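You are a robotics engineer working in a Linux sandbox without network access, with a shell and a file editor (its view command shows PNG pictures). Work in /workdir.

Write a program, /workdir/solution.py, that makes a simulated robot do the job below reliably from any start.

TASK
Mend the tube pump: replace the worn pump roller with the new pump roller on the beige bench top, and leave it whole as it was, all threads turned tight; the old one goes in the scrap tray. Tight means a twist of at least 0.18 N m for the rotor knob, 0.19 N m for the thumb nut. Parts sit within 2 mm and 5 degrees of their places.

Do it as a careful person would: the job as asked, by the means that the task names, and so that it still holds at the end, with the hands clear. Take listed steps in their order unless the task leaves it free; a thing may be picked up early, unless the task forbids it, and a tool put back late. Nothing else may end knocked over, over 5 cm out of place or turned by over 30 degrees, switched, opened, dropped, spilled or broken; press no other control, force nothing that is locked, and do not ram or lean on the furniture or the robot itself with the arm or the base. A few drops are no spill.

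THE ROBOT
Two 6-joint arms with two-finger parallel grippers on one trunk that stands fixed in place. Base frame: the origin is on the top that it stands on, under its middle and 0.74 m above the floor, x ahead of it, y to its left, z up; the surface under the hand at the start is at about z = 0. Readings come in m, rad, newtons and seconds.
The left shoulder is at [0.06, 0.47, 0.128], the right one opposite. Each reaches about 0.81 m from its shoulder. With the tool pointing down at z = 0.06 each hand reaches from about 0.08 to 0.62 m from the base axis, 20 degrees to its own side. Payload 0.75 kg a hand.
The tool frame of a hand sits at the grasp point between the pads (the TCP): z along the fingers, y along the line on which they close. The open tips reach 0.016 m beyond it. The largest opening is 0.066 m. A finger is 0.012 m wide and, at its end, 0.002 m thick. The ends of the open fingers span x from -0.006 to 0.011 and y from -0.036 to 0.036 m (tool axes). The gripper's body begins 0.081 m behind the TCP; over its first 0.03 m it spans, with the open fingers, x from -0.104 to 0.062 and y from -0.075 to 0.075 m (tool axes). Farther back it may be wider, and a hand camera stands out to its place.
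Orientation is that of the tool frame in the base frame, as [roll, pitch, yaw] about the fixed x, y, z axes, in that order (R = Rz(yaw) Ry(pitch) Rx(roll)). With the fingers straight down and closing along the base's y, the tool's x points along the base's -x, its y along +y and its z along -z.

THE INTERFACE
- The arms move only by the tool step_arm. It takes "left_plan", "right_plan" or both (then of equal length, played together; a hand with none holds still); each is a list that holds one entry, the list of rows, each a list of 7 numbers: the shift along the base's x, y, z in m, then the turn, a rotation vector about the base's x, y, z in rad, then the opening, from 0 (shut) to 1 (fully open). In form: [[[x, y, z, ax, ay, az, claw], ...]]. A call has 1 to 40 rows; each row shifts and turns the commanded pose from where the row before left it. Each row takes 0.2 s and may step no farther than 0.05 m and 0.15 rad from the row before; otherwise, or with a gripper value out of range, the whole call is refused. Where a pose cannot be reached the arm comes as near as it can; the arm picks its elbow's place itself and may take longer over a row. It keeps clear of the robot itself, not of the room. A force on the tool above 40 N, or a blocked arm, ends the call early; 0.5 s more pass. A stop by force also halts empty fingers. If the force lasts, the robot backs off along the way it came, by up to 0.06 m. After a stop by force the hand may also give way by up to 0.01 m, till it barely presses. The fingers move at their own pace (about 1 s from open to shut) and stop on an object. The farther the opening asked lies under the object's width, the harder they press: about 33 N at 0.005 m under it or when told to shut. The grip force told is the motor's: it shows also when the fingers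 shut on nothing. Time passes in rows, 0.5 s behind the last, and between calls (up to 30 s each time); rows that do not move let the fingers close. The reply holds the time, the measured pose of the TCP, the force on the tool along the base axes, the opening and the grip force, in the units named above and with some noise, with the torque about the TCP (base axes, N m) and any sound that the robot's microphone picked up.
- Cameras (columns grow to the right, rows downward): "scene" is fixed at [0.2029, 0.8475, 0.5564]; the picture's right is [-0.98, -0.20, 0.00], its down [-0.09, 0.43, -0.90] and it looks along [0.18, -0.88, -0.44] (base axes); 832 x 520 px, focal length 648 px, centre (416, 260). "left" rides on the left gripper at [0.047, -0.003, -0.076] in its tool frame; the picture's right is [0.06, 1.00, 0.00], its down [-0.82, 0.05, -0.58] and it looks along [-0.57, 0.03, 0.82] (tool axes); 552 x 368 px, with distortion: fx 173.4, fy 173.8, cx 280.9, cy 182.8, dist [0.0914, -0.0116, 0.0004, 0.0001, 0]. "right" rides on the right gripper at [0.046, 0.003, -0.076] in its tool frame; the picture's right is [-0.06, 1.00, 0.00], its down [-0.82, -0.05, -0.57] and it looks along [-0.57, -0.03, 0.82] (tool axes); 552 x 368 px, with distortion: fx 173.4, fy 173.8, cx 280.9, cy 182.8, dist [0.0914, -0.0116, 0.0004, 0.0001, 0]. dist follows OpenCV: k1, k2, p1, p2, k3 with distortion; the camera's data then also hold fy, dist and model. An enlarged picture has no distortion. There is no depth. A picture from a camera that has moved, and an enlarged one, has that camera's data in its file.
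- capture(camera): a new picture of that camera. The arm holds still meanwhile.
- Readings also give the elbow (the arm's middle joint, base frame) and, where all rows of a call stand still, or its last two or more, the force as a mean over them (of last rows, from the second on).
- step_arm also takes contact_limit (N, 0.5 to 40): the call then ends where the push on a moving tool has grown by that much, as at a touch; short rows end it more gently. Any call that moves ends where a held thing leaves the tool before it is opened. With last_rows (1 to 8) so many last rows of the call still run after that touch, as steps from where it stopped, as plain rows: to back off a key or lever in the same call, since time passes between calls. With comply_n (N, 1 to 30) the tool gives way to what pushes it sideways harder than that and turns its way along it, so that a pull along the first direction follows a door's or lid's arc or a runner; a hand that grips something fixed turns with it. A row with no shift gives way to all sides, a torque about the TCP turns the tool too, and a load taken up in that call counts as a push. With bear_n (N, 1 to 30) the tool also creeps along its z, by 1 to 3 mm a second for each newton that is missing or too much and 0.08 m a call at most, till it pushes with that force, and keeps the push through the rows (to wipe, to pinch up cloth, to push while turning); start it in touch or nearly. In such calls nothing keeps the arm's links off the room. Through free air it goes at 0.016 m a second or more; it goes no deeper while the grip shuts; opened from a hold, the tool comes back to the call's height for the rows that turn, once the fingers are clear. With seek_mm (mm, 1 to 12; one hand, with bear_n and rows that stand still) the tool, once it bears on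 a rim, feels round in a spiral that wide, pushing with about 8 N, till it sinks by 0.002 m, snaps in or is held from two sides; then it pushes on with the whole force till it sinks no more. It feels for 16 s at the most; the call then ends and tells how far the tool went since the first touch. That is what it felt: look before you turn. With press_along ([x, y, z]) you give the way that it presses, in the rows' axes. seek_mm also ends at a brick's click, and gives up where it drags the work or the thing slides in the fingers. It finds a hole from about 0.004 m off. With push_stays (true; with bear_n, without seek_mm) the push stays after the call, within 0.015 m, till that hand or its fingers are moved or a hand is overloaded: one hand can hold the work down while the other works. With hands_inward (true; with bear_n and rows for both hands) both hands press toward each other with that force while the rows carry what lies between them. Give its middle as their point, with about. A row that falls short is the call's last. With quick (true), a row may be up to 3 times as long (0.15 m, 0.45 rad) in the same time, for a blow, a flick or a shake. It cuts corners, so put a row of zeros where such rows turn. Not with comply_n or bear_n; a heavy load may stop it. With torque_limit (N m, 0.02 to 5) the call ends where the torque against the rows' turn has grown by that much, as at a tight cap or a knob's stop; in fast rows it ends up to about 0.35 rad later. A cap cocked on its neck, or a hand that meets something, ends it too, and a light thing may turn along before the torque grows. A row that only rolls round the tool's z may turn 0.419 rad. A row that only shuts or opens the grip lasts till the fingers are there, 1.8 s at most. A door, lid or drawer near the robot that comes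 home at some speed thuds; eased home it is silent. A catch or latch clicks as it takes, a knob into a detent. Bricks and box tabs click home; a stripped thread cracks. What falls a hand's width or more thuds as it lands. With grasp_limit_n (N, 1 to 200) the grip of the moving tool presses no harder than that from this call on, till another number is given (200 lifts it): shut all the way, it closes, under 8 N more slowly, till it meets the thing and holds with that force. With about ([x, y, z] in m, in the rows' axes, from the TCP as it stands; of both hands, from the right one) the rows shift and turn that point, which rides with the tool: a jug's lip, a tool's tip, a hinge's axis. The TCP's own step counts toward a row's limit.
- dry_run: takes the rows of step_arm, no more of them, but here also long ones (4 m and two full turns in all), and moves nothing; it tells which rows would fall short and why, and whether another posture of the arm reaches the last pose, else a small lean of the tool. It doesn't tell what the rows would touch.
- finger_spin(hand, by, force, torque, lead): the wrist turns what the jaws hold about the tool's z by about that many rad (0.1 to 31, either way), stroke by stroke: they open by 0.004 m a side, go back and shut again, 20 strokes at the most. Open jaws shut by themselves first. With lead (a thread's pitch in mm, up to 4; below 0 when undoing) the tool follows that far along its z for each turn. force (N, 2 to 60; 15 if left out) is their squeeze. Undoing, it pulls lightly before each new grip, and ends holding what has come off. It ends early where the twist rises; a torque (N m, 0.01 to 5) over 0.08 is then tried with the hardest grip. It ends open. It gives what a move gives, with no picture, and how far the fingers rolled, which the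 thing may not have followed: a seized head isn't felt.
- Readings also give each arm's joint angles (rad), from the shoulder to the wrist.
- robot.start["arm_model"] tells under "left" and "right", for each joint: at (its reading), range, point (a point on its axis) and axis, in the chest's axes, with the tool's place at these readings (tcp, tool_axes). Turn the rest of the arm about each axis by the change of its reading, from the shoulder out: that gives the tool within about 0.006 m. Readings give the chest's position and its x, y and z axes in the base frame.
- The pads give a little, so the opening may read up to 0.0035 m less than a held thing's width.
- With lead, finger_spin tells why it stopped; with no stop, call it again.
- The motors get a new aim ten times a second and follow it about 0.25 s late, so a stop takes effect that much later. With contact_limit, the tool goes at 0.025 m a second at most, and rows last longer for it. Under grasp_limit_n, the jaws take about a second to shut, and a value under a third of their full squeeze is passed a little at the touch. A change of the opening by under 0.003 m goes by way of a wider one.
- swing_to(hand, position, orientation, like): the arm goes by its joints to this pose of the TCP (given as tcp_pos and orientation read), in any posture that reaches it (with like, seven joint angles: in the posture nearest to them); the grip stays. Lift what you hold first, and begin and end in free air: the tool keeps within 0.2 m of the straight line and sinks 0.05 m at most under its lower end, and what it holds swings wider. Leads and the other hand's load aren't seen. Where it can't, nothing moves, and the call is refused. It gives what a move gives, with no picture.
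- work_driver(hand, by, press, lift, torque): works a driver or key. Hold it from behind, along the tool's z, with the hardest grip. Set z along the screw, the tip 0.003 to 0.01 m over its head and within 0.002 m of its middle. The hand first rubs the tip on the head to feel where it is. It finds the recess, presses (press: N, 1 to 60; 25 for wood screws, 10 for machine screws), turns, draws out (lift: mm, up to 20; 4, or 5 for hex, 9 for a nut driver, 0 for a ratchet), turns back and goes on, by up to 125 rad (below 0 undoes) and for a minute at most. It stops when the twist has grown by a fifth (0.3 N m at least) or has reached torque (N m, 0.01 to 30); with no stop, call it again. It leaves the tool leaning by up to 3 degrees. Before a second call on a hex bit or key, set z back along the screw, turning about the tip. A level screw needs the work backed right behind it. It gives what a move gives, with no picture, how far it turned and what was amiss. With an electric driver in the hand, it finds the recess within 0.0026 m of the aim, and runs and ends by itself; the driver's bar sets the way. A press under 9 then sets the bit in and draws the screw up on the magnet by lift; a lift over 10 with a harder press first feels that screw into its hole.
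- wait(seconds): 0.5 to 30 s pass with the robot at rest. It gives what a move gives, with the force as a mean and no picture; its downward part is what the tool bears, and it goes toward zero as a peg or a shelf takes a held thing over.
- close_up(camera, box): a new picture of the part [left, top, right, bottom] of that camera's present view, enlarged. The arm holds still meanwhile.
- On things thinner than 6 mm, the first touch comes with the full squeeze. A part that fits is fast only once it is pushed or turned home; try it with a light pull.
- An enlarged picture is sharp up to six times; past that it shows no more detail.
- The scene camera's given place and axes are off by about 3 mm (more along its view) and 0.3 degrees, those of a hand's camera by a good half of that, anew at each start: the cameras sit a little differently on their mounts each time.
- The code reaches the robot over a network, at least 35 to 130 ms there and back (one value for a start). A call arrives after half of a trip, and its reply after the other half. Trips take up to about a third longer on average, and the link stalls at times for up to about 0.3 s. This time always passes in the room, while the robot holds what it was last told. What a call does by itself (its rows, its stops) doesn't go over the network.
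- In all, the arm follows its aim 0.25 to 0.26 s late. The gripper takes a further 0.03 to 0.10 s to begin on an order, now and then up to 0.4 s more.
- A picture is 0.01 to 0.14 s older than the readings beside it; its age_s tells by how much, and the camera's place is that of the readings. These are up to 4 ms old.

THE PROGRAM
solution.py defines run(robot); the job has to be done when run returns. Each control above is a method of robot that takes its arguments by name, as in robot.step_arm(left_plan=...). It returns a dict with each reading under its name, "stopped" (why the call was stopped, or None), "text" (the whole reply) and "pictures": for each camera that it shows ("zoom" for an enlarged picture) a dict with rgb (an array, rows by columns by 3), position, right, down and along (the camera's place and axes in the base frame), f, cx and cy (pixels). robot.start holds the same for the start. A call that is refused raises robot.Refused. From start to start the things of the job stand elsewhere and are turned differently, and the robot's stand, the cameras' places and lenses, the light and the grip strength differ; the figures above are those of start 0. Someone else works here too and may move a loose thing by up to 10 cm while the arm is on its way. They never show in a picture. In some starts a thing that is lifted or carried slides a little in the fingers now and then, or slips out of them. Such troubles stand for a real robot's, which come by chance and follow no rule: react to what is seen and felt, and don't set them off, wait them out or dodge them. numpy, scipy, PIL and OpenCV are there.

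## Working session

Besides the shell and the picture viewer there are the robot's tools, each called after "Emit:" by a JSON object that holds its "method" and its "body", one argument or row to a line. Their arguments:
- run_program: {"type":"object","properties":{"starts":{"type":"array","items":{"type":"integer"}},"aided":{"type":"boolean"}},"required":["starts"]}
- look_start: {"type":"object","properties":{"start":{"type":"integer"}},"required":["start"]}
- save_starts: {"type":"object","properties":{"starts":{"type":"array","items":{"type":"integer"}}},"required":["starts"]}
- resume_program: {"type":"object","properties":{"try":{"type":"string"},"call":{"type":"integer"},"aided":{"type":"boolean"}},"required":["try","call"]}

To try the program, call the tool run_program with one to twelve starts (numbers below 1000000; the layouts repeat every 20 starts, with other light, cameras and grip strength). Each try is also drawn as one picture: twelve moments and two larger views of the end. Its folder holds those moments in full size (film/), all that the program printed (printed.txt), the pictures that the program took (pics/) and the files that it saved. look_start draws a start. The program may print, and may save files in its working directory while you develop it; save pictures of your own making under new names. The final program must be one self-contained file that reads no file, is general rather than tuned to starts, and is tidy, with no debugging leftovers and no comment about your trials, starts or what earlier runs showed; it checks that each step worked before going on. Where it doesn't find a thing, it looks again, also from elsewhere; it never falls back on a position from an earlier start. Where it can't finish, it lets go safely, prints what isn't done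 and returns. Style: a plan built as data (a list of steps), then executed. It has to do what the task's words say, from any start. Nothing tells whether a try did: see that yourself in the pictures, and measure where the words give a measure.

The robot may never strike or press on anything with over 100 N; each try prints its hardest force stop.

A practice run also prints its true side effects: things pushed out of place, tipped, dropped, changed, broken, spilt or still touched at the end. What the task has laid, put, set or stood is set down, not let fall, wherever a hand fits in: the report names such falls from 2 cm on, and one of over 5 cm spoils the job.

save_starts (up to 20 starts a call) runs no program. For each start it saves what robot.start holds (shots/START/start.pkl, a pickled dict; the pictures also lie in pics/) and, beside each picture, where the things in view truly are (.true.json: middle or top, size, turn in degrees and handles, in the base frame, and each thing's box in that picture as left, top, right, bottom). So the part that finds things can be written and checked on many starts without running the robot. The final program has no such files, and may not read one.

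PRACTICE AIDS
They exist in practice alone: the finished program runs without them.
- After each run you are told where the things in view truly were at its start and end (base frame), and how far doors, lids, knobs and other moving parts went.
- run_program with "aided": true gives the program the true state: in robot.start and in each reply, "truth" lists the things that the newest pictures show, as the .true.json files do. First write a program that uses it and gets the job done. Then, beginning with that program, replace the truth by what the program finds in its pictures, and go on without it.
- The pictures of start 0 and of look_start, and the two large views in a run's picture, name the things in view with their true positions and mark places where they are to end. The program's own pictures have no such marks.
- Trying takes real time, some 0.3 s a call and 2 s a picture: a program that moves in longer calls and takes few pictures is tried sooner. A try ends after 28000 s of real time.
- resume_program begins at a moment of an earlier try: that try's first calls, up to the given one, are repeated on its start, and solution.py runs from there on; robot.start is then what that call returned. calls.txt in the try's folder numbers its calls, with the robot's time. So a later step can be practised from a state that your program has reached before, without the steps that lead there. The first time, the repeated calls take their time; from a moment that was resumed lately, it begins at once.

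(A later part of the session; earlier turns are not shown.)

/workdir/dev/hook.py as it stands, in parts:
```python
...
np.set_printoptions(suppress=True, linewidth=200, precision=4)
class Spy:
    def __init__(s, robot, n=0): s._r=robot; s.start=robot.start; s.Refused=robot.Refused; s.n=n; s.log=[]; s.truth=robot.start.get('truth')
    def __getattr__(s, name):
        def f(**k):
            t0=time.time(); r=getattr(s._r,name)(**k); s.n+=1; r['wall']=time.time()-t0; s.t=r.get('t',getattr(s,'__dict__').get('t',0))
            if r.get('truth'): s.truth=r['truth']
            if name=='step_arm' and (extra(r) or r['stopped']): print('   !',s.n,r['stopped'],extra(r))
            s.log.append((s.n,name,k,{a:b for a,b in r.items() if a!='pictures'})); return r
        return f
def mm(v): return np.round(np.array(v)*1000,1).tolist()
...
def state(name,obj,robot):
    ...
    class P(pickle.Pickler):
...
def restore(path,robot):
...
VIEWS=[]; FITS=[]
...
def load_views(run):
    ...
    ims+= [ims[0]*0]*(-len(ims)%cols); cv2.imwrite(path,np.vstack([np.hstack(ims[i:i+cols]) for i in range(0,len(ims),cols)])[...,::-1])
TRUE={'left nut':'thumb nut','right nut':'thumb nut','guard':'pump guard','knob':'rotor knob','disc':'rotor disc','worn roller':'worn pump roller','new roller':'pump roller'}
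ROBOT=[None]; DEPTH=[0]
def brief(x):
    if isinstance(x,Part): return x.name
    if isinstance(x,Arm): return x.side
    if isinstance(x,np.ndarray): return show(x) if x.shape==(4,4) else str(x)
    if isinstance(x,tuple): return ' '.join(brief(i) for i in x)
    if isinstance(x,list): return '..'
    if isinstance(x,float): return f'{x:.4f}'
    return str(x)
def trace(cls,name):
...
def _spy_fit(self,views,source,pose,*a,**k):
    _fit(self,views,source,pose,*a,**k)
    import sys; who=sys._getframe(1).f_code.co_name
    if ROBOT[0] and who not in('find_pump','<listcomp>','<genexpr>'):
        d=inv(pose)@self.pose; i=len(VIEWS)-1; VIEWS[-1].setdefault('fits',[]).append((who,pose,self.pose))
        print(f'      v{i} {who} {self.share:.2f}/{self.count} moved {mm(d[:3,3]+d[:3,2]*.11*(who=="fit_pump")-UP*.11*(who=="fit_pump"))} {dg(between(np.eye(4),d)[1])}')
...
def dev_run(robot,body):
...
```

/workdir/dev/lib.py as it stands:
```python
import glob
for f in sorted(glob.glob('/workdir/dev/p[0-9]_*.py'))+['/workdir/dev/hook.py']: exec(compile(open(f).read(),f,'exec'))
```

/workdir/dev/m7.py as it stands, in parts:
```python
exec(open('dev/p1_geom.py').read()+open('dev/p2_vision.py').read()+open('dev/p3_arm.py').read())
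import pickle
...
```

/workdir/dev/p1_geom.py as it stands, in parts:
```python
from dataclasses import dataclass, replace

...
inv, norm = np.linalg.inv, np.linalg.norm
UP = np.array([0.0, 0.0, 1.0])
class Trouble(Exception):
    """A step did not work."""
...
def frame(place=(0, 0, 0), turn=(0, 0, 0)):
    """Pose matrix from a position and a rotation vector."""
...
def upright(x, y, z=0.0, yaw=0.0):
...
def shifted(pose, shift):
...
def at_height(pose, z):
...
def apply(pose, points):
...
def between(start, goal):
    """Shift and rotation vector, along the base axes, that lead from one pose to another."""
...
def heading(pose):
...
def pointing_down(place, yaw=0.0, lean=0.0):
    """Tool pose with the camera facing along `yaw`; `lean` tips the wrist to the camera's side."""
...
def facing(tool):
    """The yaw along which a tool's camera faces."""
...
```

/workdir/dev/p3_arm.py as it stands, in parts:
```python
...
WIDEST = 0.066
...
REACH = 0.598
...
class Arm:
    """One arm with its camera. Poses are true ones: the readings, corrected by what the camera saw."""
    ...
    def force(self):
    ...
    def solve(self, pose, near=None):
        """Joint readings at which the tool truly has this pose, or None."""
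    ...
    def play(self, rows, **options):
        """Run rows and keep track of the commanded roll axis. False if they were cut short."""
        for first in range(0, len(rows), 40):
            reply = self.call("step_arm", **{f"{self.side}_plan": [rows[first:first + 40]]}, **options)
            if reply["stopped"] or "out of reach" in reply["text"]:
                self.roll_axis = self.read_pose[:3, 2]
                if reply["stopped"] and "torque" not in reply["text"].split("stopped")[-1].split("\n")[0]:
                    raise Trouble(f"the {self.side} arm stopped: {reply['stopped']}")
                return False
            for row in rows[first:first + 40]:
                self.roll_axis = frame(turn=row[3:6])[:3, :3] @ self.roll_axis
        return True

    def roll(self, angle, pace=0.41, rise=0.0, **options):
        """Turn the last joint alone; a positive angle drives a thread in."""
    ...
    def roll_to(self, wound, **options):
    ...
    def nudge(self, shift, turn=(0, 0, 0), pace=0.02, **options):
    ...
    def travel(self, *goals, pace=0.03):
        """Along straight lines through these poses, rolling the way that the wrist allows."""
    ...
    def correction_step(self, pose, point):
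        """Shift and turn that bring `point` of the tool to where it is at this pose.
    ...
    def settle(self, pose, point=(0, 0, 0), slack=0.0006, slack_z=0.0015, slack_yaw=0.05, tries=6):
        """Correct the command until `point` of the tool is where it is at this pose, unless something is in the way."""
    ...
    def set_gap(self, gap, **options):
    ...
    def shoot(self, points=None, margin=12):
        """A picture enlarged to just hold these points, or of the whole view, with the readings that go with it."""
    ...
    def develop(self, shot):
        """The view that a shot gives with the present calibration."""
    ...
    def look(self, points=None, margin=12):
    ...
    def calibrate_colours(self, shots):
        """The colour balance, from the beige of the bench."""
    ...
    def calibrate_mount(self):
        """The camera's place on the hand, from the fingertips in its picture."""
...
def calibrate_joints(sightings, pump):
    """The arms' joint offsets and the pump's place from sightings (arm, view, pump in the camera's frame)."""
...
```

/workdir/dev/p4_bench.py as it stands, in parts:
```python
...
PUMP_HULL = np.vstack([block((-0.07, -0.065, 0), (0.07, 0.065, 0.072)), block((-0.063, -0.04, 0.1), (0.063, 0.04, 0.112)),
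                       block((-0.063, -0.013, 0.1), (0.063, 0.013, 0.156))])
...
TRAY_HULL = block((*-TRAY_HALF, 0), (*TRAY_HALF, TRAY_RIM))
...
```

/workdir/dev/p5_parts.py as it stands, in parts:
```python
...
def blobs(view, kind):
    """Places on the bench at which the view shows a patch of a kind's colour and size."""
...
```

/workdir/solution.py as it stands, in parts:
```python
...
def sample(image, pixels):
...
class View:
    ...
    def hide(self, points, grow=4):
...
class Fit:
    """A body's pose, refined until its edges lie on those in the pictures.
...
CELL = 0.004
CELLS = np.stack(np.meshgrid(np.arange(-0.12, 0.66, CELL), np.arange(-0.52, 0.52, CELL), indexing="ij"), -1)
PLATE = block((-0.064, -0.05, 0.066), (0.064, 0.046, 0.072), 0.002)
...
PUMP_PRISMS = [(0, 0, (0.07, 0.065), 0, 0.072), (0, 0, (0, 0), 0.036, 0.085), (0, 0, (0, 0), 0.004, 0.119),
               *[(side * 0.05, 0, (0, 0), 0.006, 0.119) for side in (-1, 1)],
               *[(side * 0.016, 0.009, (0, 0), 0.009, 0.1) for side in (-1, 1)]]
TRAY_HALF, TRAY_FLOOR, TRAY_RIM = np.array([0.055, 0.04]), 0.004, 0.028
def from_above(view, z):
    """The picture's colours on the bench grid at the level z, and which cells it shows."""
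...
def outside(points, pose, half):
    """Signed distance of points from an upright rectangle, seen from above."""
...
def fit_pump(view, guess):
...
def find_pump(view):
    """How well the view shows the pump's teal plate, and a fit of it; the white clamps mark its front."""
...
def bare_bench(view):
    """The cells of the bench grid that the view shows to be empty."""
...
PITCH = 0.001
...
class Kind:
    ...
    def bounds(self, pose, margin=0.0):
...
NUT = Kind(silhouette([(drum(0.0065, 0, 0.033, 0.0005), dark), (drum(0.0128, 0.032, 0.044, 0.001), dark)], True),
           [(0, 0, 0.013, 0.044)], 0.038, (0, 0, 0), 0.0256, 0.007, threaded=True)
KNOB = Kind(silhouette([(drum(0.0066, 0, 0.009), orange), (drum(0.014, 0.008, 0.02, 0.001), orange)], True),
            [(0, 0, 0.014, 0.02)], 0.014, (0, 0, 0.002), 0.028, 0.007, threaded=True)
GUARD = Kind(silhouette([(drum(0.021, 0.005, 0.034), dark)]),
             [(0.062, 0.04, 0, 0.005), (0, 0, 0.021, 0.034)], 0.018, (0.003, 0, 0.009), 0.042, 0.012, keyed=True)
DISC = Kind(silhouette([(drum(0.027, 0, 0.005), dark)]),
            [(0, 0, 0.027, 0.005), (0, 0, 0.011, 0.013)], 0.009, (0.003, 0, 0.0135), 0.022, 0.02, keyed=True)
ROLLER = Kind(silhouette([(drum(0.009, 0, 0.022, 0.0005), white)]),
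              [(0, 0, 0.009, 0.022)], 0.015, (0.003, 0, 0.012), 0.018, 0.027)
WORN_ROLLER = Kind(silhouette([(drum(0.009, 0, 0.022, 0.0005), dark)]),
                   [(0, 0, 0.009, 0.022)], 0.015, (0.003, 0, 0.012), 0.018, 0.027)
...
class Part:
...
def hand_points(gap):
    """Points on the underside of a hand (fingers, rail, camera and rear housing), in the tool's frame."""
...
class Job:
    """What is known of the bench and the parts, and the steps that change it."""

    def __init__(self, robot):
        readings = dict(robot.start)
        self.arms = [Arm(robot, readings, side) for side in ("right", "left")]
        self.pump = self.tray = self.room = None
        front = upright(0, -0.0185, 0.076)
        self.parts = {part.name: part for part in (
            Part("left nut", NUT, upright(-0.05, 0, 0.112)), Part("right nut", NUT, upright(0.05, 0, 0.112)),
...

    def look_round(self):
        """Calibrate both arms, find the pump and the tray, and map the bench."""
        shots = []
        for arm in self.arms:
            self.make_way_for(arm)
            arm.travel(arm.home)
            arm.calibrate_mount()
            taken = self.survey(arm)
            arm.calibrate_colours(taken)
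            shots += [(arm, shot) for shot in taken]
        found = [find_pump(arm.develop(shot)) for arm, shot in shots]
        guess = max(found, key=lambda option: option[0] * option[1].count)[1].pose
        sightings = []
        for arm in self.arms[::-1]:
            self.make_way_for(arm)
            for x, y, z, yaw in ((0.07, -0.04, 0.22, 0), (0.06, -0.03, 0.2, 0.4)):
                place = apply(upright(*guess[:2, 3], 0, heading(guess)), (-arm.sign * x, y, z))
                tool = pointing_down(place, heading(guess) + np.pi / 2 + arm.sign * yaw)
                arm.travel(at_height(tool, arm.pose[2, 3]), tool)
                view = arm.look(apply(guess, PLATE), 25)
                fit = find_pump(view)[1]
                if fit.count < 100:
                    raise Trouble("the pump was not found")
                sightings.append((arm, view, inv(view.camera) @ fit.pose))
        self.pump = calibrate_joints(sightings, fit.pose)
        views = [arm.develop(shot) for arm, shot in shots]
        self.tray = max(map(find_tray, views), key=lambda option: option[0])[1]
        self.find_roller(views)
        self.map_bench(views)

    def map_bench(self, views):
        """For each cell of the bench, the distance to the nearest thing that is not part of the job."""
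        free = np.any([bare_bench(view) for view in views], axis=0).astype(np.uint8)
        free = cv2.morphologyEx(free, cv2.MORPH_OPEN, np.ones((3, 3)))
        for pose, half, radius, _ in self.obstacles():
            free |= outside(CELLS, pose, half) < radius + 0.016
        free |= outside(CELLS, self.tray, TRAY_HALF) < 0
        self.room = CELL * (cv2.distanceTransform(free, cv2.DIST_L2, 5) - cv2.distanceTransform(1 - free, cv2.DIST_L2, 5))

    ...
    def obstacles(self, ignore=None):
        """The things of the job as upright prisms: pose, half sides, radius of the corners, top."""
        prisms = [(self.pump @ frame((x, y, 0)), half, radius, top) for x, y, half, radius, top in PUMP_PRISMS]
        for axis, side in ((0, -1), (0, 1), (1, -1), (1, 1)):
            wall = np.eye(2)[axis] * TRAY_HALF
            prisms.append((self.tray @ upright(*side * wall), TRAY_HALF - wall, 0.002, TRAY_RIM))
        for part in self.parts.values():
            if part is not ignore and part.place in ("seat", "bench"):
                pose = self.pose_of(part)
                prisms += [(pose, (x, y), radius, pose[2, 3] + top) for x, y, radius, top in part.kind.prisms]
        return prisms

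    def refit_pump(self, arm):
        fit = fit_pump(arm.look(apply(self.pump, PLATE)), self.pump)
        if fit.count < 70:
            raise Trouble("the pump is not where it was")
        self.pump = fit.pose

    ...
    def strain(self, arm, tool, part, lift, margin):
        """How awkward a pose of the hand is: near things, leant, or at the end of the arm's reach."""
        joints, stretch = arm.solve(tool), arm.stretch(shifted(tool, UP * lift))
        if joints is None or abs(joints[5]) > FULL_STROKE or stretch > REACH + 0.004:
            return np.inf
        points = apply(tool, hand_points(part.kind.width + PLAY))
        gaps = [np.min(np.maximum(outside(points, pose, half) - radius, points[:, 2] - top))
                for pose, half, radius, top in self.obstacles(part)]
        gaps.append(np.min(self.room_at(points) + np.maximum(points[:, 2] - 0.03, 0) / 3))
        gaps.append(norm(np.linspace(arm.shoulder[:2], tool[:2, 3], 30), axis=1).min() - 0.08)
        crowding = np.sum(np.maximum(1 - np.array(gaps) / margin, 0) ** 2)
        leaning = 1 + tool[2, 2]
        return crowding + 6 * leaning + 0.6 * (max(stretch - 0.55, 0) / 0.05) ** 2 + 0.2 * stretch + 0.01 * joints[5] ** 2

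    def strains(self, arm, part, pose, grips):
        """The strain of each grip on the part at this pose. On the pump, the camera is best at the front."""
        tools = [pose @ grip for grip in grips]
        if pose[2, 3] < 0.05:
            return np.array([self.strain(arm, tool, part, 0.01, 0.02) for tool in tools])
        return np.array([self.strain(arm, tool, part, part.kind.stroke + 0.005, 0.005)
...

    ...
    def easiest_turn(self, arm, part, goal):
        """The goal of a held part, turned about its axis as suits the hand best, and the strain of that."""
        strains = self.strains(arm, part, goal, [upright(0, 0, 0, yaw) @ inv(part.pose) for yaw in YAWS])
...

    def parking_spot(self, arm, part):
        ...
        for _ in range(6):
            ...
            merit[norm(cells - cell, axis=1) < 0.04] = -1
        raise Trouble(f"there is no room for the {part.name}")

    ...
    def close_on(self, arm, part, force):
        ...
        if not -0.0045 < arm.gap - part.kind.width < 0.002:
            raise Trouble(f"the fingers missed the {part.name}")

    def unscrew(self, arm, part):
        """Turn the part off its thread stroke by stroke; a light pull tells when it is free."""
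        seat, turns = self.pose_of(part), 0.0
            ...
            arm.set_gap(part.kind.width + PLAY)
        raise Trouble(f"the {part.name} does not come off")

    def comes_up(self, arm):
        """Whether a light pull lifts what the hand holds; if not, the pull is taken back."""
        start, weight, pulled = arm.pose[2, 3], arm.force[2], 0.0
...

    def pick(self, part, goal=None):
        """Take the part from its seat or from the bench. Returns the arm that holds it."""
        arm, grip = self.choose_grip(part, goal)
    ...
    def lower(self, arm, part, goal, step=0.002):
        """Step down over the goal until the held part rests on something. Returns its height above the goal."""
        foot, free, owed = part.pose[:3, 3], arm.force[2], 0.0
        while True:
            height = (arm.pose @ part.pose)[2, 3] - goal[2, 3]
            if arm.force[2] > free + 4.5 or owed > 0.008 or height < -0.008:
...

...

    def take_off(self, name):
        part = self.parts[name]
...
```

```bash
cd /workdir; python3 - <<'E'
p='dev/p3_arm.py'; s=open(p).read()
a='''"torque" not in reply["text"].split("stopped")[-1].split("\\n")[0]'''; assert a in s
open(p,'w').write(s.replace(a,'"torque" not in reply["stopped"]'))
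E
cat > dev/p6_job.py <<'E'

# ---------------------------------------------------------------- the job

YAWS = np.radians(np.arange(-180, 180, 15))
LOOKOUT = 0.32        # a height above all that stands on the bench
PLAY = 0.011          # how much wider than a part the fingers open on the pump
FULL_STROKE = 2.85    # how far the last joint is rolled, either way
TIGHT = 0.33          # the twist to be read, of which the joint's friction takes up to 0.1 N m
AIMS = [(0, 0), (0, 0), (0.001, 0), (-0.001, 0), (0, 0.001), (0, -0.001)]


class Job:
    """What is known of the bench and the parts, and the steps that change it."""

    def __init__(self, robot):
        readings = dict(robot.start)
        self.arms = [Arm(robot, readings, side) for side in ("right", "left")]
        self.pump = self.tray = self.room = self.holder = None
        self.rounds = 0
        front = upright(0, -0.0185, 0.076)
        self.parts = {part.name: part for part in (
            Part("left nut", NUT, upright(-0.05, 0, 0.112)), Part("right nut", NUT, upright(0.05, 0, 0.112)),
            Part("guard", GUARD, upright(0, 0, 0.107)), Part("knob", KNOB, upright(0, 0, 0.112)),
            Part("disc", DISC, upright(0, 0, 0.099)), Part("worn roller", WORN_ROLLER, front),
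            Part("new roller", ROLLER, front, "lost", np.eye(4)))}

    # -- looking round

    def look_round(self):
        """Calibrate both arms, find the pump, the tray and the loose parts, and map the bench."""
        self.rounds += 1
        shots = [(arm, shot) for arm in self.arms for shot in self.survey(arm)]
        found = [find_pump(arm.develop(shot)) for arm, shot in shots]
        self.calibrate_at(max(found, key=lambda option: option[0] * option[1].count)[1].pose)
        views = [arm.develop(shot) for arm, shot in shots]
        match, self.tray = max(map(find_tray, views), key=lambda option: option[0])
        if match < 0.5:
            raise Trouble("the scrap tray was not found")
        bare = np.any([bare_bench(view) for view in views], axis=0)
        for part in self.parts.values():
            if part.place in ("bench", "lost"):
                self.find(part, views)
        self.map_bench(bare)

    def survey(self, arm):
        """Shots of the bench from above; each round takes them from other places."""
        self.make_way_for(arm)
        arm.claw = 1.0
        arm.travel(at_height(arm.pose, LOOKOUT), arm.home)
        arm.calibrate_mount()
        shots, side = [], (0.24, 0.18, 0.13)[self.rounds % 3]
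        for x in (0.38, 0.28, 0.18, 0.08):
            arm.travel(pointing_down((x, arm.sign * side, LOOKOUT)))
            shots.append(arm.shoot())
        arm.calibrate_colours(shots)
        return shots

    def calibrate_at(self, pump):
        """Look at the pump from close by with both arms, for its place and their joint offsets."""
        sightings, pump = [], upright(*pump[:2, 3], 0, heading(pump))
        for arm in self.arms[::-1]:
            self.make_way_for(arm)
            for x, y, z, yaw in ((0.07, -0.04, 0.22, 0), (0.06, -0.03, 0.2, 0.4)):
                tool = pointing_down(apply(pump, (-arm.sign * x, y, z)), heading(pump) + np.pi / 2 + arm.sign * yaw)
                arm.travel(at_height(tool, arm.pose[2, 3]), tool)
                view = arm.look(apply(pump, PLATE), 25)
                fit = find_pump(view)[1]
                if fit.count < 100:
                    raise Trouble("the pump was not found")
                sightings.append((arm, view, inv(view.camera) @ fit.pose))
        self.pump = calibrate_joints(sightings, fit.pose)

    def candidates(self, part, views):
        """Places at which the views show something like the part, those with most sightings first."""
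        places = []
        for view in views:
            view.hide(apply(self.pump, PUMP_HULL), 3)
            view.hide(apply(self.tray, TRAY_HULL), 3)
            places += blobs(view, part.kind)
        places = np.reshape([place for place in places if norm(place) > 0.07 and abs(place[1]) < 0.45 and all(
            norm(place - other.pose[:2, 3]) > 0.02 for other in self.parts.values() if other.place == "bench" and other is not part)], (-1, 2))
        found = []
        while len(places):
            near = norm(places[:, None] - places, axis=-1) < 0.02
            group = near[np.argmax(near.sum(1) - 10 * norm(places - part.pose[:2, 3], axis=1))]
            found.append(np.median(places[group], axis=0))
            places = places[~group]
        return found

    def find(self, part, views):
        """Look closely, from above, at each place where the part may be."""
        for place in self.candidates(part, views)[:3]:
            arm = min(self.arms, key=lambda arm: norm(place - arm.shoulder[:2]))
            way = place - arm.shoulder[:2]
            self.make_way_for(arm)
            arm.travel(at_height(arm.pose, LOOKOUT), pointing_down((*place - way / 4, LOOKOUT), np.arctan2(way[1], way[0])))
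            if self.sight(arm, part, upright(*place, 0, heading(part.pose)), 0.02):
                return
        part.place = "lost"

    def sight(self, arm, part, guess, margin):
        """Whether the part stands about where it is guessed; if so, its pose is noted."""
        kind, view = part.kind, arm.look(part.kind.bounds(guess, margin))
        freedom = [0.004, 0.004, 0.0005, 0.005, 0.005, 0.05 * bool(kind.period)]
        fits = [Fit([view], kind.edges, guess, freedom, (25, 12, 6, 3, 2))]
        if fits[0].share < 0.75:
            turns = np.linspace(-0.5, 0.5, 9) * kind.period if kind.period else [0]
            fits += [Fit([view], kind.edges, upright(*place, guess[2, 3], heading(guess) + turn), freedom, (25, 12, 6, 3, 2))
                     for place in self.candidates(part, [copy.deepcopy(view)])[:2] for turn in turns]
        fit = max(fits, key=lambda fit: fit.share * (fit.count > 20))
        if fit.share > 0.55:
            part.place, part.pose = "bench", fit.pose
        return fit.share > 0.55

    def map_bench(self, bare):
        """For each cell of the bench, the distance to the nearest thing that is not part of the job."""
        free = cv2.morphologyEx(bare.astype(np.uint8), cv2.MORPH_OPEN, np.ones((3, 3)))
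        for pose, half, radius, _ in self.obstacles():
            free |= outside(CELLS, pose, half) < radius + 0.016
        free |= outside(CELLS, self.tray, TRAY_HALF) < 0
        self.room = CELL * (cv2.distanceTransform(free, cv2.DIST_L2, 5) - cv2.distanceTransform(1 - free, cv2.DIST_L2, 5))

    def room_at(self, points):
        return sample(self.room, (points[:, 1::-1] - CELLS[0, 0, ::-1]) / CELL)

    def pose_of(self, part):
        if part.place == "seat":
            return shifted(self.pump @ part.seat, UP * np.clip(part.turns * PITCH, 0, part.kind.stroke))
        return part.pose

    def obstacles(self, ignore=None):
        """The things of the job as upright prisms: pose, half sides, radius of the corners, top."""
        prisms = [(self.pump @ frame((x, y, 0)), half, radius, top) for x, y, half, radius, top in PUMP_PRISMS]
        for axis, side in ((0, -1), (0, 1), (1, -1), (1, 1)):
            wall = np.eye(2)[axis] * TRAY_HALF
            prisms.append((self.tray @ upright(*side * wall), TRAY_HALF - wall, 0.002, TRAY_RIM))
        for part in self.parts.values():
            if part is not ignore and part.place in ("seat", "bench"):
                pose = self.pose_of(part)
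                prisms += [(pose, (x, y), radius, pose[2, 3] + top) for x, y, radius, top in part.kind.prisms]
        return prisms

    def refit_pump(self, arm):
        view = arm.look(apply(self.pump, PLATE))
        if self.holder and self.holder[1].kind is not GUARD:
            view.hide(self.holder[1].kind.bounds(view.tool @ self.holder[1].pose))
        fit = fit_pump(view, self.pump)
        if fit.count < 70:
            raise Trouble("the pump is not where it was")
        self.pump = fit.pose
        return view

    def refit_held(self, arm, part):
        """See how the part sits in the fingers; over the pump, the pins would mislead the fit of its turn."""
        kind, view = part.kind, arm.look(part.kind.bounds(arm.pose @ part.pose, 0.006))
        turning = 0.03 * bool(kind.period) * (norm(view.tool[:2, 3] - self.pump[:2, 3]) > 0.05)
        fit = Fit([view], kind.edges, view.tool @ part.pose, [0.003, 0.003, 0.002, 0.03, 0.03, turning], (25, 12, 6, 3, 2))
        if fit.share > 0.45:
            part.pose = inv(view.tool) @ fit.pose

    def clutter_at(self, arm, part, spot, is_ground):
        """The cells round a spot that don't look like its ground, as seen past the held part."""
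        view = arm.look(part.kind.bounds(spot, 0.03))
        view.hide(part.kind.bounds(view.tool @ part.pose, 0.003))
        colours, seen = from_above(view, spot[2, 3])
        return CELLS[seen & ~is_ground(colours) & (norm(CELLS - spot[:2, 3], axis=-1) < part.kind.radius + 0.016)]

    def check_seated(self, arm, part):
        view, seat = self.refit_pump(arm), self.pump @ part.seat
        fit = Fit([view], part.kind.edges, self.pose_of(part), [0.002, 0.002, 0.004, 0.01, 0.01, 0], (8, 5, 3, 2))
        if fit.share < 0.25:
            part.place, part.pose = "lost", self.pump
            raise Trouble(f"the {part.name} is not on the pump")
        if norm(between(self.pose_of(part), fit.pose)[0]) > 0.004:
            raise Trouble(f"the {part.name} is not home")

    # -- choosing and going

    def strain(self, arm, tool, part, lift, margin):
        """How awkward a pose of the hand is: near things, leant, or at the end of the arm's reach."""
        joints, stretch = arm.solve(tool), arm.stretch(shifted(tool, UP * lift))
        if joints is None or abs(joints[5]) > FULL_STROKE or stretch > REACH + 0.004:
            return np.inf
        points = apply(tool, hand_points(part.kind.width + PLAY))
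        gaps = [np.min(np.maximum(outside(points, pose, half) - radius, points[:, 2] - top))
                for pose, half, radius, top in self.obstacles(part)]
        gaps.append(np.min(self.room_at(points) + np.maximum(points[:, 2] - 0.03, 0) / 3))
        gaps.append(norm(np.linspace(arm.shoulder[:2], tool[:2, 3], 30), axis=1).min() - 0.08)
        crowding = np.sum(np.maximum(1 - np.array(gaps) / margin, 0) ** 2)
        leaning = 1 + tool[2, 2]
        return crowding + 6 * leaning + 0.6 * (max(stretch - 0.55, 0) / 0.05) ** 2 + 0.2 * stretch + 0.01 * joints[5] ** 2

    def strains(self, arm, part, pose, grips):
        """The strain of each grip on the part at this pose. On the pump, the camera is best at the front."""
        tools = [pose @ grip for grip in grips]
        if pose[2, 3] < 0.05:
            return np.array([self.strain(arm, tool, part, 0.01, 0.02) for tool in tools])
        lift = part.kind.stroke + 0.005 - (pose[2, 3] - part.seat[2, 3])
        return np.array([self.strain(arm, tool, part, lift, 0.005)
                         + 0.15 * (1 - np.sin(facing(tool) - heading(self.pump))) for tool in tools])

    def best_grip(self, part, goal=None):
        """The strain, the arm and the grip that suit the part where it is and where it is to go."""
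        options = []
        for arm in self.arms:
            for lean in (0,) if part.kind.threaded else (0, 0.25, -0.25):
                grips = [part.kind.grip(yaw, lean) for yaw in YAWS]
                strains = self.strains(arm, part, self.pose_of(part), grips)
                if goal is not None:
                    there = self.strains(arm, part, goal, grips)
                    strains += there if part.kind.period else there.min()
                options.append((strains.min(), arm, grips[strains.argmin()]))
        return min(options, key=lambda option: option[0])

    def easiest_turn(self, arm, part, goal):
        """The goal of a held part, turned about its axis as suits the hand best, and the strain of that."""
        strains = self.strains(arm, part, goal, [upright(0, 0, 0, yaw) @ inv(part.pose) for yaw in YAWS])
        return goal @ upright(0, 0, 0, YAWS[strains.argmin()]), strains.min()

    def parking_spot(self, arm, part, shared):
        """A pose on free bench near the pump that the arm can bring the held part to; if shared, both arms can."""
        cells = CELLS[::2, ::2].reshape(-1, 2)
        room = np.min([self.room_at(cells)] + [outside(cells, pose, half) - radius for pose, half, radius, _ in self.obstacles()], axis=0)
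        room = np.min([room, norm(cells, axis=1) - 0.1, outside(cells, self.tray, TRAY_HALF)], axis=0)
        out = np.max([norm(cells - one.shoulder[:2], axis=1) for one in (self.arms if shared else [arm])], axis=0)
        merit = np.minimum(room - part.kind.radius, 0.07) - 0.1 * norm(cells - self.pump[:2, 3], axis=1)
        merit -= np.maximum(out - 0.53, 0) * 5 if shared else 0.3 * np.maximum(abs(out - 0.34) - 0.08, 0)
        for _ in range(8):
            cell = cells[merit.argmax()]
            spot, strain = self.easiest_turn(arm, part, upright(*cell))
            if strain < 1.5:
                return spot
            merit[norm(cells - cell, axis=1) < 0.04] = -1
        raise Trouble(f"there is no room for the {part.name}")

    def make_way_for(self, arm):
        for other in self.arms:
            if other is not arm and norm(between(other.pose, other.home)[0]) > 0.04:
                other.travel(at_height(other.pose, LOOKOUT), other.home)

    def hover(self, arm, tool):
        """Go up, across and to rest above a pose, with the fingers and their load clear of the pump."""
        self.make_way_for(arm)
        here, hang = arm.pose, norm(self.holder[1].pose[:3, 3]) if self.holder else 0
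        level = max(top for *_, top in self.obstacles()) + max(hang, 0.016) + 0.014
        way = np.linspace(here[:3, 3], tool[:3, 3], 20)
        crossing = np.clip(0.28 - 3 * self.room_at(way).min(), level, LOOKOUT)
        arm.travel(at_height(here, max(crossing, here[2, 3])), at_height(tool, crossing), at_height(tool, level))

    # -- handling

    def approach(self, part, goal=None):
        """Bring the open fingers round the part. Returns the arm and the pose at which it grips."""
        kind, on_pump = part.kind, part.place == "seat"
        strain, arm, grip = self.best_grip(part, goal) if part.place != "lost" else (np.inf, None, None)
        if strain > 12:
            raise Trouble(f"the {part.name} was not found within reach")
        self.make_way_for(arm)
        arm.claw = min(1.0, (kind.width + (PLAY if on_pump else 0.02)) / WIDEST)
        self.hover(arm, self.pose_of(part) @ grip)
        if on_pump:
            self.refit_pump(arm)
        else:
            before = part.pose
            for height in (None, kind.height - kind.hold + 0.03):
                if height:
                    arm.travel(shifted(part.pose @ grip, UP * height))
                if not self.sight(arm, part, part.pose, 0.012) or norm(between(before, part.pose)[0]) > 0.012:
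                    raise Trouble(f"the {part.name} is not where it was")
        tool = self.pose_of(part) @ grip
        above = shifted(tool, UP * (kind.height - kind.hold + 0.02 - kind.pad[2]))
        arm.travel(above)
        arm.settle(above, kind.pad, 0.002, 0.003)
        arm.travel(shifted(tool, UP * 0.003), pace=0.01)
        return arm, tool

    def close_on(self, arm, part, force):
        arm.set_gap(0, grasp_limit_n=force)
        if not -0.006 < arm.gap - part.kind.width < 0.002:
            raise Trouble(f"the fingers missed the {part.name}")

    def regrip(self, arm, part, wound, force):
        """Let go of a threaded part, wind the wrist and take hold of it again."""
        if arm.gap < part.kind.width + PLAY / 2:
            arm.set_gap(part.kind.width + PLAY)
        arm.roll_to(wound)
        pose = self.pose_of(part)
        arm.settle(pose @ part.kind.grip(facing(inv(pose) @ arm.pose)), slack=0.0009, slack_z=0.002, tries=4)
        self.close_on(arm, part, force)

    def turn(self, arm, part, angle, **options):
        """Turn the gripped part on its thread. False if that was cut short."""
        start = arm.wound
        through = arm.roll(angle, rise=-angle * PITCH / (2 * np.pi), **options)
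        part.turns -= (arm.wound - start) / (2 * np.pi)
        return through

    def comes_up(self, arm):
        """Whether a light pull lifts what the hand holds; if not, the pull is taken back."""
        start, pulled = arm.pose[2, 3], 0.0
        while pulled < 0.024 and arm.force[2] > -6:
            arm.nudge(UP * 0.002)
            pulled += 0.002
            if arm.pose[2, 3] > start + 0.003:
                return True
        arm.nudge(-UP * min(pulled, 0.006))
        return False

    def unscrew(self, arm, part):
        """Turn the part off its thread stroke by stroke; a light pull tells when it is free."""
        for _ in range(12):
            self.regrip(arm, part, FULL_STROKE, 11 if part.turns > 0.5 else 25)
            self.turn(arm, part, -FULL_STROKE - arm.wound)
            held = inv(arm.pose) @ self.pose_of(part)
            if part.turns > part.kind.stroke / PITCH - 2 and self.comes_up(arm):
                return held
        raise Trouble(f"the {part.name} does not come off")

    def pick(self, part, goal=None):
        """Take the part from its seat or from the bench. Returns the arm that holds it."""
        arm, tool = self.approach(part, goal)
        if part.place == "seat" and part.kind.threaded:
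            held = self.unscrew(arm, part)
            self.close_on(arm, part, 25)
        else:
            arm.settle(tool, part.kind.pad, slack_z=0.001, slack_yaw=0.02)
            self.close_on(arm, part, 25)
            held = inv(arm.pose) @ self.pose_of(part)
        part.place, part.pose = "hand", shifted(held, (0, -apply(held, (0, 0, part.kind.hold))[1], 0))
        self.holder = (arm, part)
        arm.travel(shifted(arm.pose, UP * (part.kind.stroke + 0.014)), pace=0.006)
        self.refit_held(arm, part)
        return arm

    def fetch(self, part, goal):
        """Pick the part for a goal; where one arm can't do both, by way of a spot that both arms reach."""
        if part.place != "lost" and self.best_grip(part, goal)[0] > 12:
            self.park(self.pick(part), part, shared=True)
        return self.pick(part, goal)

    def lower(self, arm, part, goal, entry=0.0):
        """Step down over the goal until the held part rests on something. Returns its height above the goal.

        Below `entry` the part is on its pins, which guide it.
        """
        foot, owed = part.pose[:3, 3], 0.0
        for _ in range(40):
            now = arm.pose @ part.pose
            height = now[2, 3] - goal[2, 3]
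            if arm.force[2] > 5.5 or owed > 0.018 or height < -0.008:
                break
            step = 0.004 if 0.007 < height < entry - 0.003 else 0.002
            arm.nudge(*arm.correction_step(shifted(goal, UP * (height - step)) @ inv(part.pose), foot))
            owed = max(0.0, owed + step + (arm.pose @ part.pose)[2, 3] - now[2, 3])
        return height

    def let_go(self, arm, part, place):
        self.holder = None
        part.place, part.pose = place, arm.pose @ part.pose
        arm.nudge(UP * 0.001)
        arm.set_gap(part.kind.width + (PLAY if place == "seat" else 0.02))
        self.withdraw(arm, part)

    def withdraw(self, arm, part):
        arm.travel(shifted(arm.pose, UP * (part.kind.height - part.kind.hold + 0.04)), pace=0.01)

    def set_down(self, arm, part, spot):
        arm.travel(shifted(spot, UP * 0.04) @ inv(part.pose))
        self.refit_held(arm, part)
        above = shifted(spot, UP * 0.01) @ inv(part.pose)
        arm.travel(above, pace=0.012)
        arm.settle(above, part.pose[:3, 3], 0.002, 0.005)
        self.lower(arm, part, spot)
        self.let_go(arm, part, "bench")
        if not self.sight(arm, part, upright(*part.pose[:2, 3], spot[2, 3], heading(part.pose)), 0.012):
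            part.place = "lost"
            raise Trouble(f"the {part.name} does not stand where it was set down")

    def park(self, arm, part, shared=False):
        """Set the held part down on the bench, at a spot that is seen to be free."""
        for _ in range(4):
            spot = self.parking_spot(arm, part, shared)
            self.hover(arm, spot @ inv(part.pose))
            clutter = self.clutter_at(arm, part, spot, is_beige)
            if len(clutter) < 8:
                return self.set_down(arm, part, spot)
            self.room = np.minimum(self.room, norm(CELLS - clutter.mean(0), axis=-1) - 0.02).astype(np.float32)
        raise Trouble(f"there is no free spot for the {part.name}")

    def insert(self, arm, part):
        """Lower the held part on to its pins, or turn it on to its thread; after a miss, aim a little aside."""
        kind = part.kind
        seat = part.seat if kind.period else inv(self.pump) @ self.easiest_turn(arm, part, self.pump @ part.seat)[0]
        self.hover(arm, self.pump @ seat @ inv(part.pose))
        self.refit_pump(arm)
        self.refit_held(arm, part)
        for aim in AIMS:
            arm.travel(shifted(self.pump @ seat, UP * (kind.stroke + 0.012)) @ inv(part.pose), pace=0.015)
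            if kind.threaded:
                arm.roll_to(-FULL_STROKE)
                seat = part.seat @ upright(0, 0, 0, heading(inv(self.pump) @ arm.pose @ part.pose))
            self.refit_pump(arm)
            self.refit_held(arm, part)
            goal = self.pump @ upright(*aim) @ seat
            arm.settle(shifted(goal, UP * (kind.stroke + 0.005)) @ inv(part.pose), part.pose[:3, 3], 0.0004, 0.003, 0.015)
            height = self.lower(arm, part, goal, kind.stroke)
            if kind.threaded:
                part.turns = kind.stroke / PITCH
                self.close_on(arm, part, 11)
                self.turn(arm, part, FULL_STROKE - arm.wound)
            if not self.comes_up(arm) if kind.threaded else height < 0.0028:
                return
        raise Trouble(f"the {part.name} does not go on")

    def nip_up(self, arm, part):
        """Turn a part that has met its seat on in small steps. False if the twist does not come."""
        self.regrip(arm, part, 0.0, 33)
        twists = [0.0, 0.0]
        for _ in range(24):
            self.turn(arm, part, 0.05)
            twists.append(arm.twist)
            if np.mean(twists[-3:]) > TIGHT:
                return True
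        return False

    def free_hands(self):
        """After a trouble: let go of what is fast, and set down what is still held."""
        held, self.holder = self.holder, None
        if held:
            arm, part = held
            if arm.gap < part.kind.width - 0.006:
                part.place, part.pose = "lost", upright(*arm.pose[:2, 3], 0, heading(arm.pose @ part.pose))
            elif self.comes_up(arm):
                self.holder = held
                self.park(arm, part)
            else:
                self.let_go(arm, part, "seat")
        for arm in self.arms:
            if arm.claw == 0:
                arm.set_gap(max(arm.gap + PLAY, 0.029))
            arm.travel(at_height(arm.pose, LOOKOUT), pace=0.015)

    # -- the steps of the plan

    def take_off(self, name):
        part = self.parts[name]
        if part.place != "bench":
            self.park(self.pick(part), part)

    def scrap(self, name):
        part, floor = self.parts[name], shifted(self.tray, UP * TRAY_FLOOR)
        arm = self.fetch(part, floor)
        spot = self.easiest_turn(arm, part, floor)[0]
        self.hover(arm, spot @ inv(part.pose))
        if len(self.clutter_at(arm, part, spot, is_red)) > 12:
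            raise Trouble("the scrap tray is not where it was")
        self.set_down(arm, part, spot)
        part.place = "tray"

    def put_on(self, name):
        part = self.parts[name]
        arm = self.fetch(part, self.pump @ part.seat)
        self.insert(arm, part)
        self.let_go(arm, part, "seat")
        self.check_seated(arm, part)

    def tighten(self, name):
        part = self.parts[name]
        arm, _ = self.approach(part)
        for _ in range(12):
            self.regrip(arm, part, -FULL_STROKE, 11)
            through = self.turn(arm, part, FULL_STROKE - arm.wound, pace=0.41 if part.turns > 2.2 else 0.2, torque_limit=0.09)
            if not through and self.nip_up(arm, part):
                arm.set_gap(part.kind.width + PLAY)
                self.withdraw(arm, part)
                part.turns = 0.0
                return self.check_seated(arm, part)
        raise Trouble(f"the {part.name} does not get tight")

    def stand_clear(self):
        for arm in self.arms:
            arm.travel(at_height(arm.pose, LOOKOUT), arm.home)


# ---------------------------------------------------------------- the plan

PLAN = [
    ("look_round",),
    ("take_off", "left nut"),
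    ("take_off", "right nut"),
    ("take_off", "guard"),
    ("take_off", "knob"),
    ("take_off", "disc"),
    ("scrap", "worn roller"),
    ("put_on", "new roller"),
    ("put_on", "disc"),
    ("put_on", "knob"),
    ("tighten", "knob"),
    ("put_on", "guard"),
    ("put_on", "left nut"),
    ("tighten", "left nut"),
    ("put_on", "right nut"),
    ("tighten", "right nut"),
    ("stand_clear",),
]
TRIES = 4


def succeeds(robot, *actions):
    """Carry out these actions; False, with a word on why, at the first that does not work."""
    try:
        for action, *arguments in actions:
            action(*arguments)
    except (Trouble, robot.Refused) as trouble:
        print(f"Trouble: {trouble}")
        return False
    return True


def execute(robot, job, plan):
    """Carry out each step; after a trouble, free the hands, look round anew and try the step again."""
    for index, (verb, *names) in enumerate(plan):
        step = (getattr(job, verb), *names)
        again = [(job.free_hands,), step] if verb == "look_round" else [(job.free_hands,), (job.look_round,), step]
        if not (succeeds(robot, step) or any(succeeds(robot, *again) for _ in range(TRIES - 1))):
            succeeds(robot, (job.free_hands,), (job.stand_clear,))
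            print("Not done:", "; ".join(" ".join(left).replace("_", " ") for left in plan[index:]))
            return
    print("The pump is mended.")


def run(robot):
    execute(robot, Job(robot), PLAN)
E
sed -i 's/^from dataclasses import/import copy\nfrom dataclasses import/' dev/p1_geom.py
python3 - <<'E'
p='/workdir/dev/hook.py'; s=open(p).read()
s=s.replace("            t0=time.time(); r=getattr","            if s.n>CAP[0] or time.time()-s.t0>CAP[1]: raise RuntimeError('dev cap')\n            t0=time.time(); r=getattr")
s=s.replace("s.truth=robot.start.get('truth')","s.truth=robot.start.get('truth'); s.t0=time.time()")
s=s.replace("class Spy:","CAP=[1300,4200]\nclass Spy:")
s=s.replace("if isinstance(x,tuple): return","if isinstance(x,np.floating): return f'{x:.4f}'\n    if isinstance(x,tuple): return")
s=s.replace("if ROBOT[0] and who not in('find_pump','<listcomp>','<genexpr>'):","if ROBOT[0] and who not in('find_pump','<listcomp>','<genexpr>') and VIEWS:")
open(p,'w').write(s)
E
cat > dev/x3.py <<'E'
for n in 'look_round find sight best_grip parking_spot comes_up unscrew lower pick set_down insert nip_up check_seated free_hands'.split(): trace(Job,n)
trace(Arm,'settle') if 0 else None
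_turn=Job.turn
def _t(s,arm,part,angle,**k):
    r=_turn(s,arm,part,angle,**k); P=inv(s.pump@part.seat)@arm.pose
    print(f'    turn {arm.side} {angle:.2f} {r} turns {part.turns:.2f} twist {arm.twist:.2f} at {mm(P[:3,3]-UP*part.kind.hold)} F{arm.force.round(0).tolist()} gap {arm.gap*1000:.1f}'); return r
Job.turn=_t
_cl=Job.clutter_at
def _c(s,*a):
    r=_cl(s,*a); print('      clutter',len(r)); return r
Job.clutter_at=_c
def _wrap(verb):
    f=getattr(Job,verb)
    def g(s,*a):
        print('=====',verb,*a); r=f(s,*a); state(verb+'_'+'_'.join(a).replace(' ','_'),s,ROBOT[0]); return r
    setattr(Job,verb,g)
for v in 'look_round take_off scrap put_on tighten'.split(): _wrap(v)
_run=run
def summary():
    L=open('trace.txt').read().split('\n'); builtins.print('calls',ROBOT[0].n,'t',round(ROBOT[0].t),*[l[:110] for l in L if l.startswith(('Trouble','Not done','The pump'))][:8],sep=' | ')
def body(robot):
    RESUME
def run(robot): dev_run(robot,body); summary()
E
cat > dev/build.sh <<'E'
# usage: build.sh [statefile stepindex]
cd /workdir; cat dev/p[0-9]_*.py dev/hook.py dev/x3.py > solution.py
if [ -n "$1" ]; then R="execute(robot,restore('$1',robot),PLAN[$2:$3])"; else R="_run(robot)"; fi
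python3 - "$R" <<'P'
import sys,ast
s=open('/workdir/solution.py').read().replace('    RESUME','    '+sys.argv[1]); ast.parse(s); open('/workdir/solution.py','w').write(s)
P
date
E
sh dev/build.sh; python3 -m pyflakes solution.py 2>/dev/null | head
```

```text
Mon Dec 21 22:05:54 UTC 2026
```

```bash
cd /workdir; cat > tmp/d5.py <<'E'
import pickle,numpy as np,glob
for d in sorted(glob.glob('runs/01[34]_*')):
    try: L=pickle.load(open(d+'/log.pkl','rb'))
    except Exception as e: continue
    out=[]
    for s in('left','right'):
        F=np.array([r[s+'_ft_force'][2] for n,name,k,r in L if name=='step_arm' and s+'_plan' in k])
        T=np.array([r[s+'_torque'][2] for n,name,k,r in L if name=='step_arm' and s+'_plan' in k])
        if len(F): out.append(f'{s} Fz {F.min():.1f}..{F.max():.1f} Tz {T.min():.2f}..{T.max():.2f}')
    print(d,*out)
E
python3 tmp/d5.py
python3 - <<'E'
p='/workdir/dev/p6_job.py'; s=open(p).read()
a=s[s.index("        foot, owed = part.pose[:3, 3], 0.0"):s.index("    def let_go")]
b='''        foot, owed, free = part.pose[:3, 3], 0.0, 1.0
        for _ in range(40):
            now = arm.pose @ part.pose
            height = now[2, 3] - goal[2, 3]
            if arm.force[2] > free + 4.5 and owed > 0.001 or owed > 0.018 or height < -0.008:
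                break
            if owed < 0.001:
                free = np.clip(arm.force[2], 1.0, free + 1)
            step = 0.004 if 0.007 < height < entry - 0.003 else 0.002
            arm.nudge(*arm.correction_step(shifted(goal, UP * (height - step)) @ inv(part.pose), foot))
            owed = max(0.0, owed + step + (arm.pose @ part.pose)[2, 3] - now[2, 3])
        return height

'''
open(p,'w').write(s.replace(a,b))
E
cat > tmp/c4.py <<'E'
exec(open('/workdir/dev/lib.py').read())
class Rb:
    start=None;Refused=None;n=0
for s in (0,5,6,3,36,11):
    run=f'runs/014_start{s}'; V=load_views(run); L,R,pump=restore(run+'/state_s.pkl',Rb()); A=dict(left=L,right=R)
    rb=Rb(); rb.start=pickle.load(open(f'shots/{s%20}/start.pkl','rb')); job=Job(rb)
    for a in job.arms: o=A[a.side]; a.offsets,a.mount,a.gains=o.offsets,o.mount,o.gains; A[a.side]=a
    job.pump=pump; views=[A[v.side].develop(v.shot) for i,v in enumerate(V[2:]) if i%6<4]
    job.tray=max(map(find_tray,views),key=lambda o:o[0])[1]; bare=np.any([bare_bench(v) for v in views],axis=0)
    p=job.parts['new roller']; c=job.candidates(p,views); p.place='bench'; p.pose=upright(*c[0]); job.map_bench(bare); print('layout',s,[mm(x) for x in c],[a.winding for a in job.arms])
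    o=[]
    for n in('left nut','right nut','guard','knob','disc','worn roller'):
        p=job.parts[n]; st,a,g=job.best_grip(p,shifted(job.tray,UP*.004) if 'worn' in n else None); p.place='hand'; p.pose=inv(g); spot=job.parking_spot(a,p,False) if 'worn' not in n else job.easiest_turn(a,p,shifted(job.tray,UP*.004))[0]; p.place='bench' if 'worn' not in n else 'tray'; p.pose=spot
        o.append(f'{n} {a.side[0]} {st:.1f}')
    for n in('new roller','disc','knob','guard','left nut','right nut'):
        p=job.parts[n]; st,a,g=job.best_grip(p,job.pump@p.seat); p.place='seat'; o.append(f'{n} {a.side[0]} {st:.1f}')
    print('  ',o)
E
python3 tmp/c4.py; sh dev/build.sh
```

```text
runs/013_start0 left Fz -2.0..1.7 Tz -0.04..0.03 right Fz -1.9..1.0 Tz -0.05..0.03
runs/013_start11 left Fz -2.2..1.6 Tz -0.01..0.05 right Fz -2.7..1.3 Tz -0.03..-0.01
runs/013_start14 left Fz -3.1..1.8 Tz -0.02..0.02 right Fz -2.8..0.9 Tz -0.04..0.01
runs/013_start3 left Fz -3.0..1.4 Tz -0.02..0.05 right Fz -2.5..1.1 Tz -0.03..0.02
runs/013_start5 left Fz -2.5..1.5 Tz -0.02..0.02 right Fz -2.8..3.3 Tz -0.05..0.04
runs/013_start6 left Fz -1.8..0.8 Tz -0.04..0.03 right Fz -2.2..1.3 Tz -0.02..0.02
runs/014_start0 left Fz -2.0..3.2 Tz -0.02..0.02 right Fz -2.8..2.7 Tz -0.04..0.02
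runs/014_start11 left Fz -1.7..2.2 Tz -0.02..0.02 right Fz -2.6..2.2 Tz -0.04..0.02
runs/014_start25 left Fz -2.9..2.5 Tz -0.04..0.02 right Fz -2.9..2.3 Tz -0.03..0.02
runs/014_start3 left Fz -1.6..1.8 Tz -0.04..0.01 right Fz -3.0..2.1 Tz -0.02..0.05
runs/014_start36 left Fz -2.2..3.1 Tz -0.02..0.02 right Fz -3.3..2.0 Tz -0.02..0.07
runs/014_start5 left Fz -1.3..2.4 Tz -0.04..0.04 right Fz -2.1..2.2 Tz -0.02..0.03
runs/014_start6 left Fz -2.8..2.0 Tz -0.02..0.05 right Fz -2.2..2.3 Tz -0.04..0.02
layout 0 [[424.1, -89.6]] [np.float64(1.0), np.float64(-1.0)]
   ['left nut l 0.1', 'right nut l 0.5', 'guard l 0.1', 'knob l 0.1', 'disc l 0.1', 'worn roller r 1.5', 'new roller r 1.5', 'disc l 0.2', 'knob l 0.2', 'guard l 0.2', 'left nut l 0.2', 'right nut l 0.6']
layout 5 [[285.5, 38.6]] [np.float64(1.0), np.float64(-1.0)]
   ['left nut l 0.1', 'right nut l 0.1', 'guard l 0.1', 'knob l 0.1', 'disc l 0.1', 'worn roller r 1.8', 'new roller l 2.8', 'disc l 0.2', 'knob l 0.2', 'guard l 0.2', 'left nut l 0.2', 'right nut l 0.2']
layout 6 [[336.1, 127.3]] [np.float64(1.0), np.float64(-1.0)]
   ['left nut l 0.3', 'right nut r 0.2', 'guard l 0.4', 'knob l 0.8', 'disc l 0.4', 'worn roller r 1.0', 'new roller l 1.0', 'disc l 0.6', 'knob l 0.9', 'guard l 0.6', 'left nut l 0.3', 'right nut r 0.3']
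layout 3 [[121.8, 18.0], [607.7, -13.3]] [np.float64(1.0), np.float64(-1.0)]
   ['left nut l 0.1', 'right nut r 0.5', 'guard l 0.1', 'knob l 0.1', 'disc l 0.1', 'worn roller r 1.5', 'new roller l 0.6', 'disc l 0.2', 'knob l 0.2', 'guard l 0.2', 'left nut l 0.2', 'right nut r 0.6']
layout 36 [[431.2, 115.6], [500.0, -97.6]] [np.float64(1.0), np.float64(-1.0)]
   ['left nut l 0.3', 'right nut r 0.3', 'guard r 0.4', 'knob r 0.8', 'disc r 0.4', 'worn roller r 1.0', 'new roller l 1.1', 'disc r 0.6', 'knob r 0.8', 'guard r 0.6', 'left nut l 0.4', 'right nut r 0.3']
layout 11 [[294.2, 176.5], [555.3, -48.0]] [np.float64(1.0), np.float64(-1.0)]
   ['left nut l 0.1', 'right nut r 0.2', 'guard l 0.1', 'knob l 0.1', 'disc l 0.1', 'worn roller r 1.0', 'new roller l 0.6', 'disc l 0.2', 'knob l 0.2', 'guard l 0.2', 'left nut l 0.2', 'right nut r 0.3']
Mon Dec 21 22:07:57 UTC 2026
```

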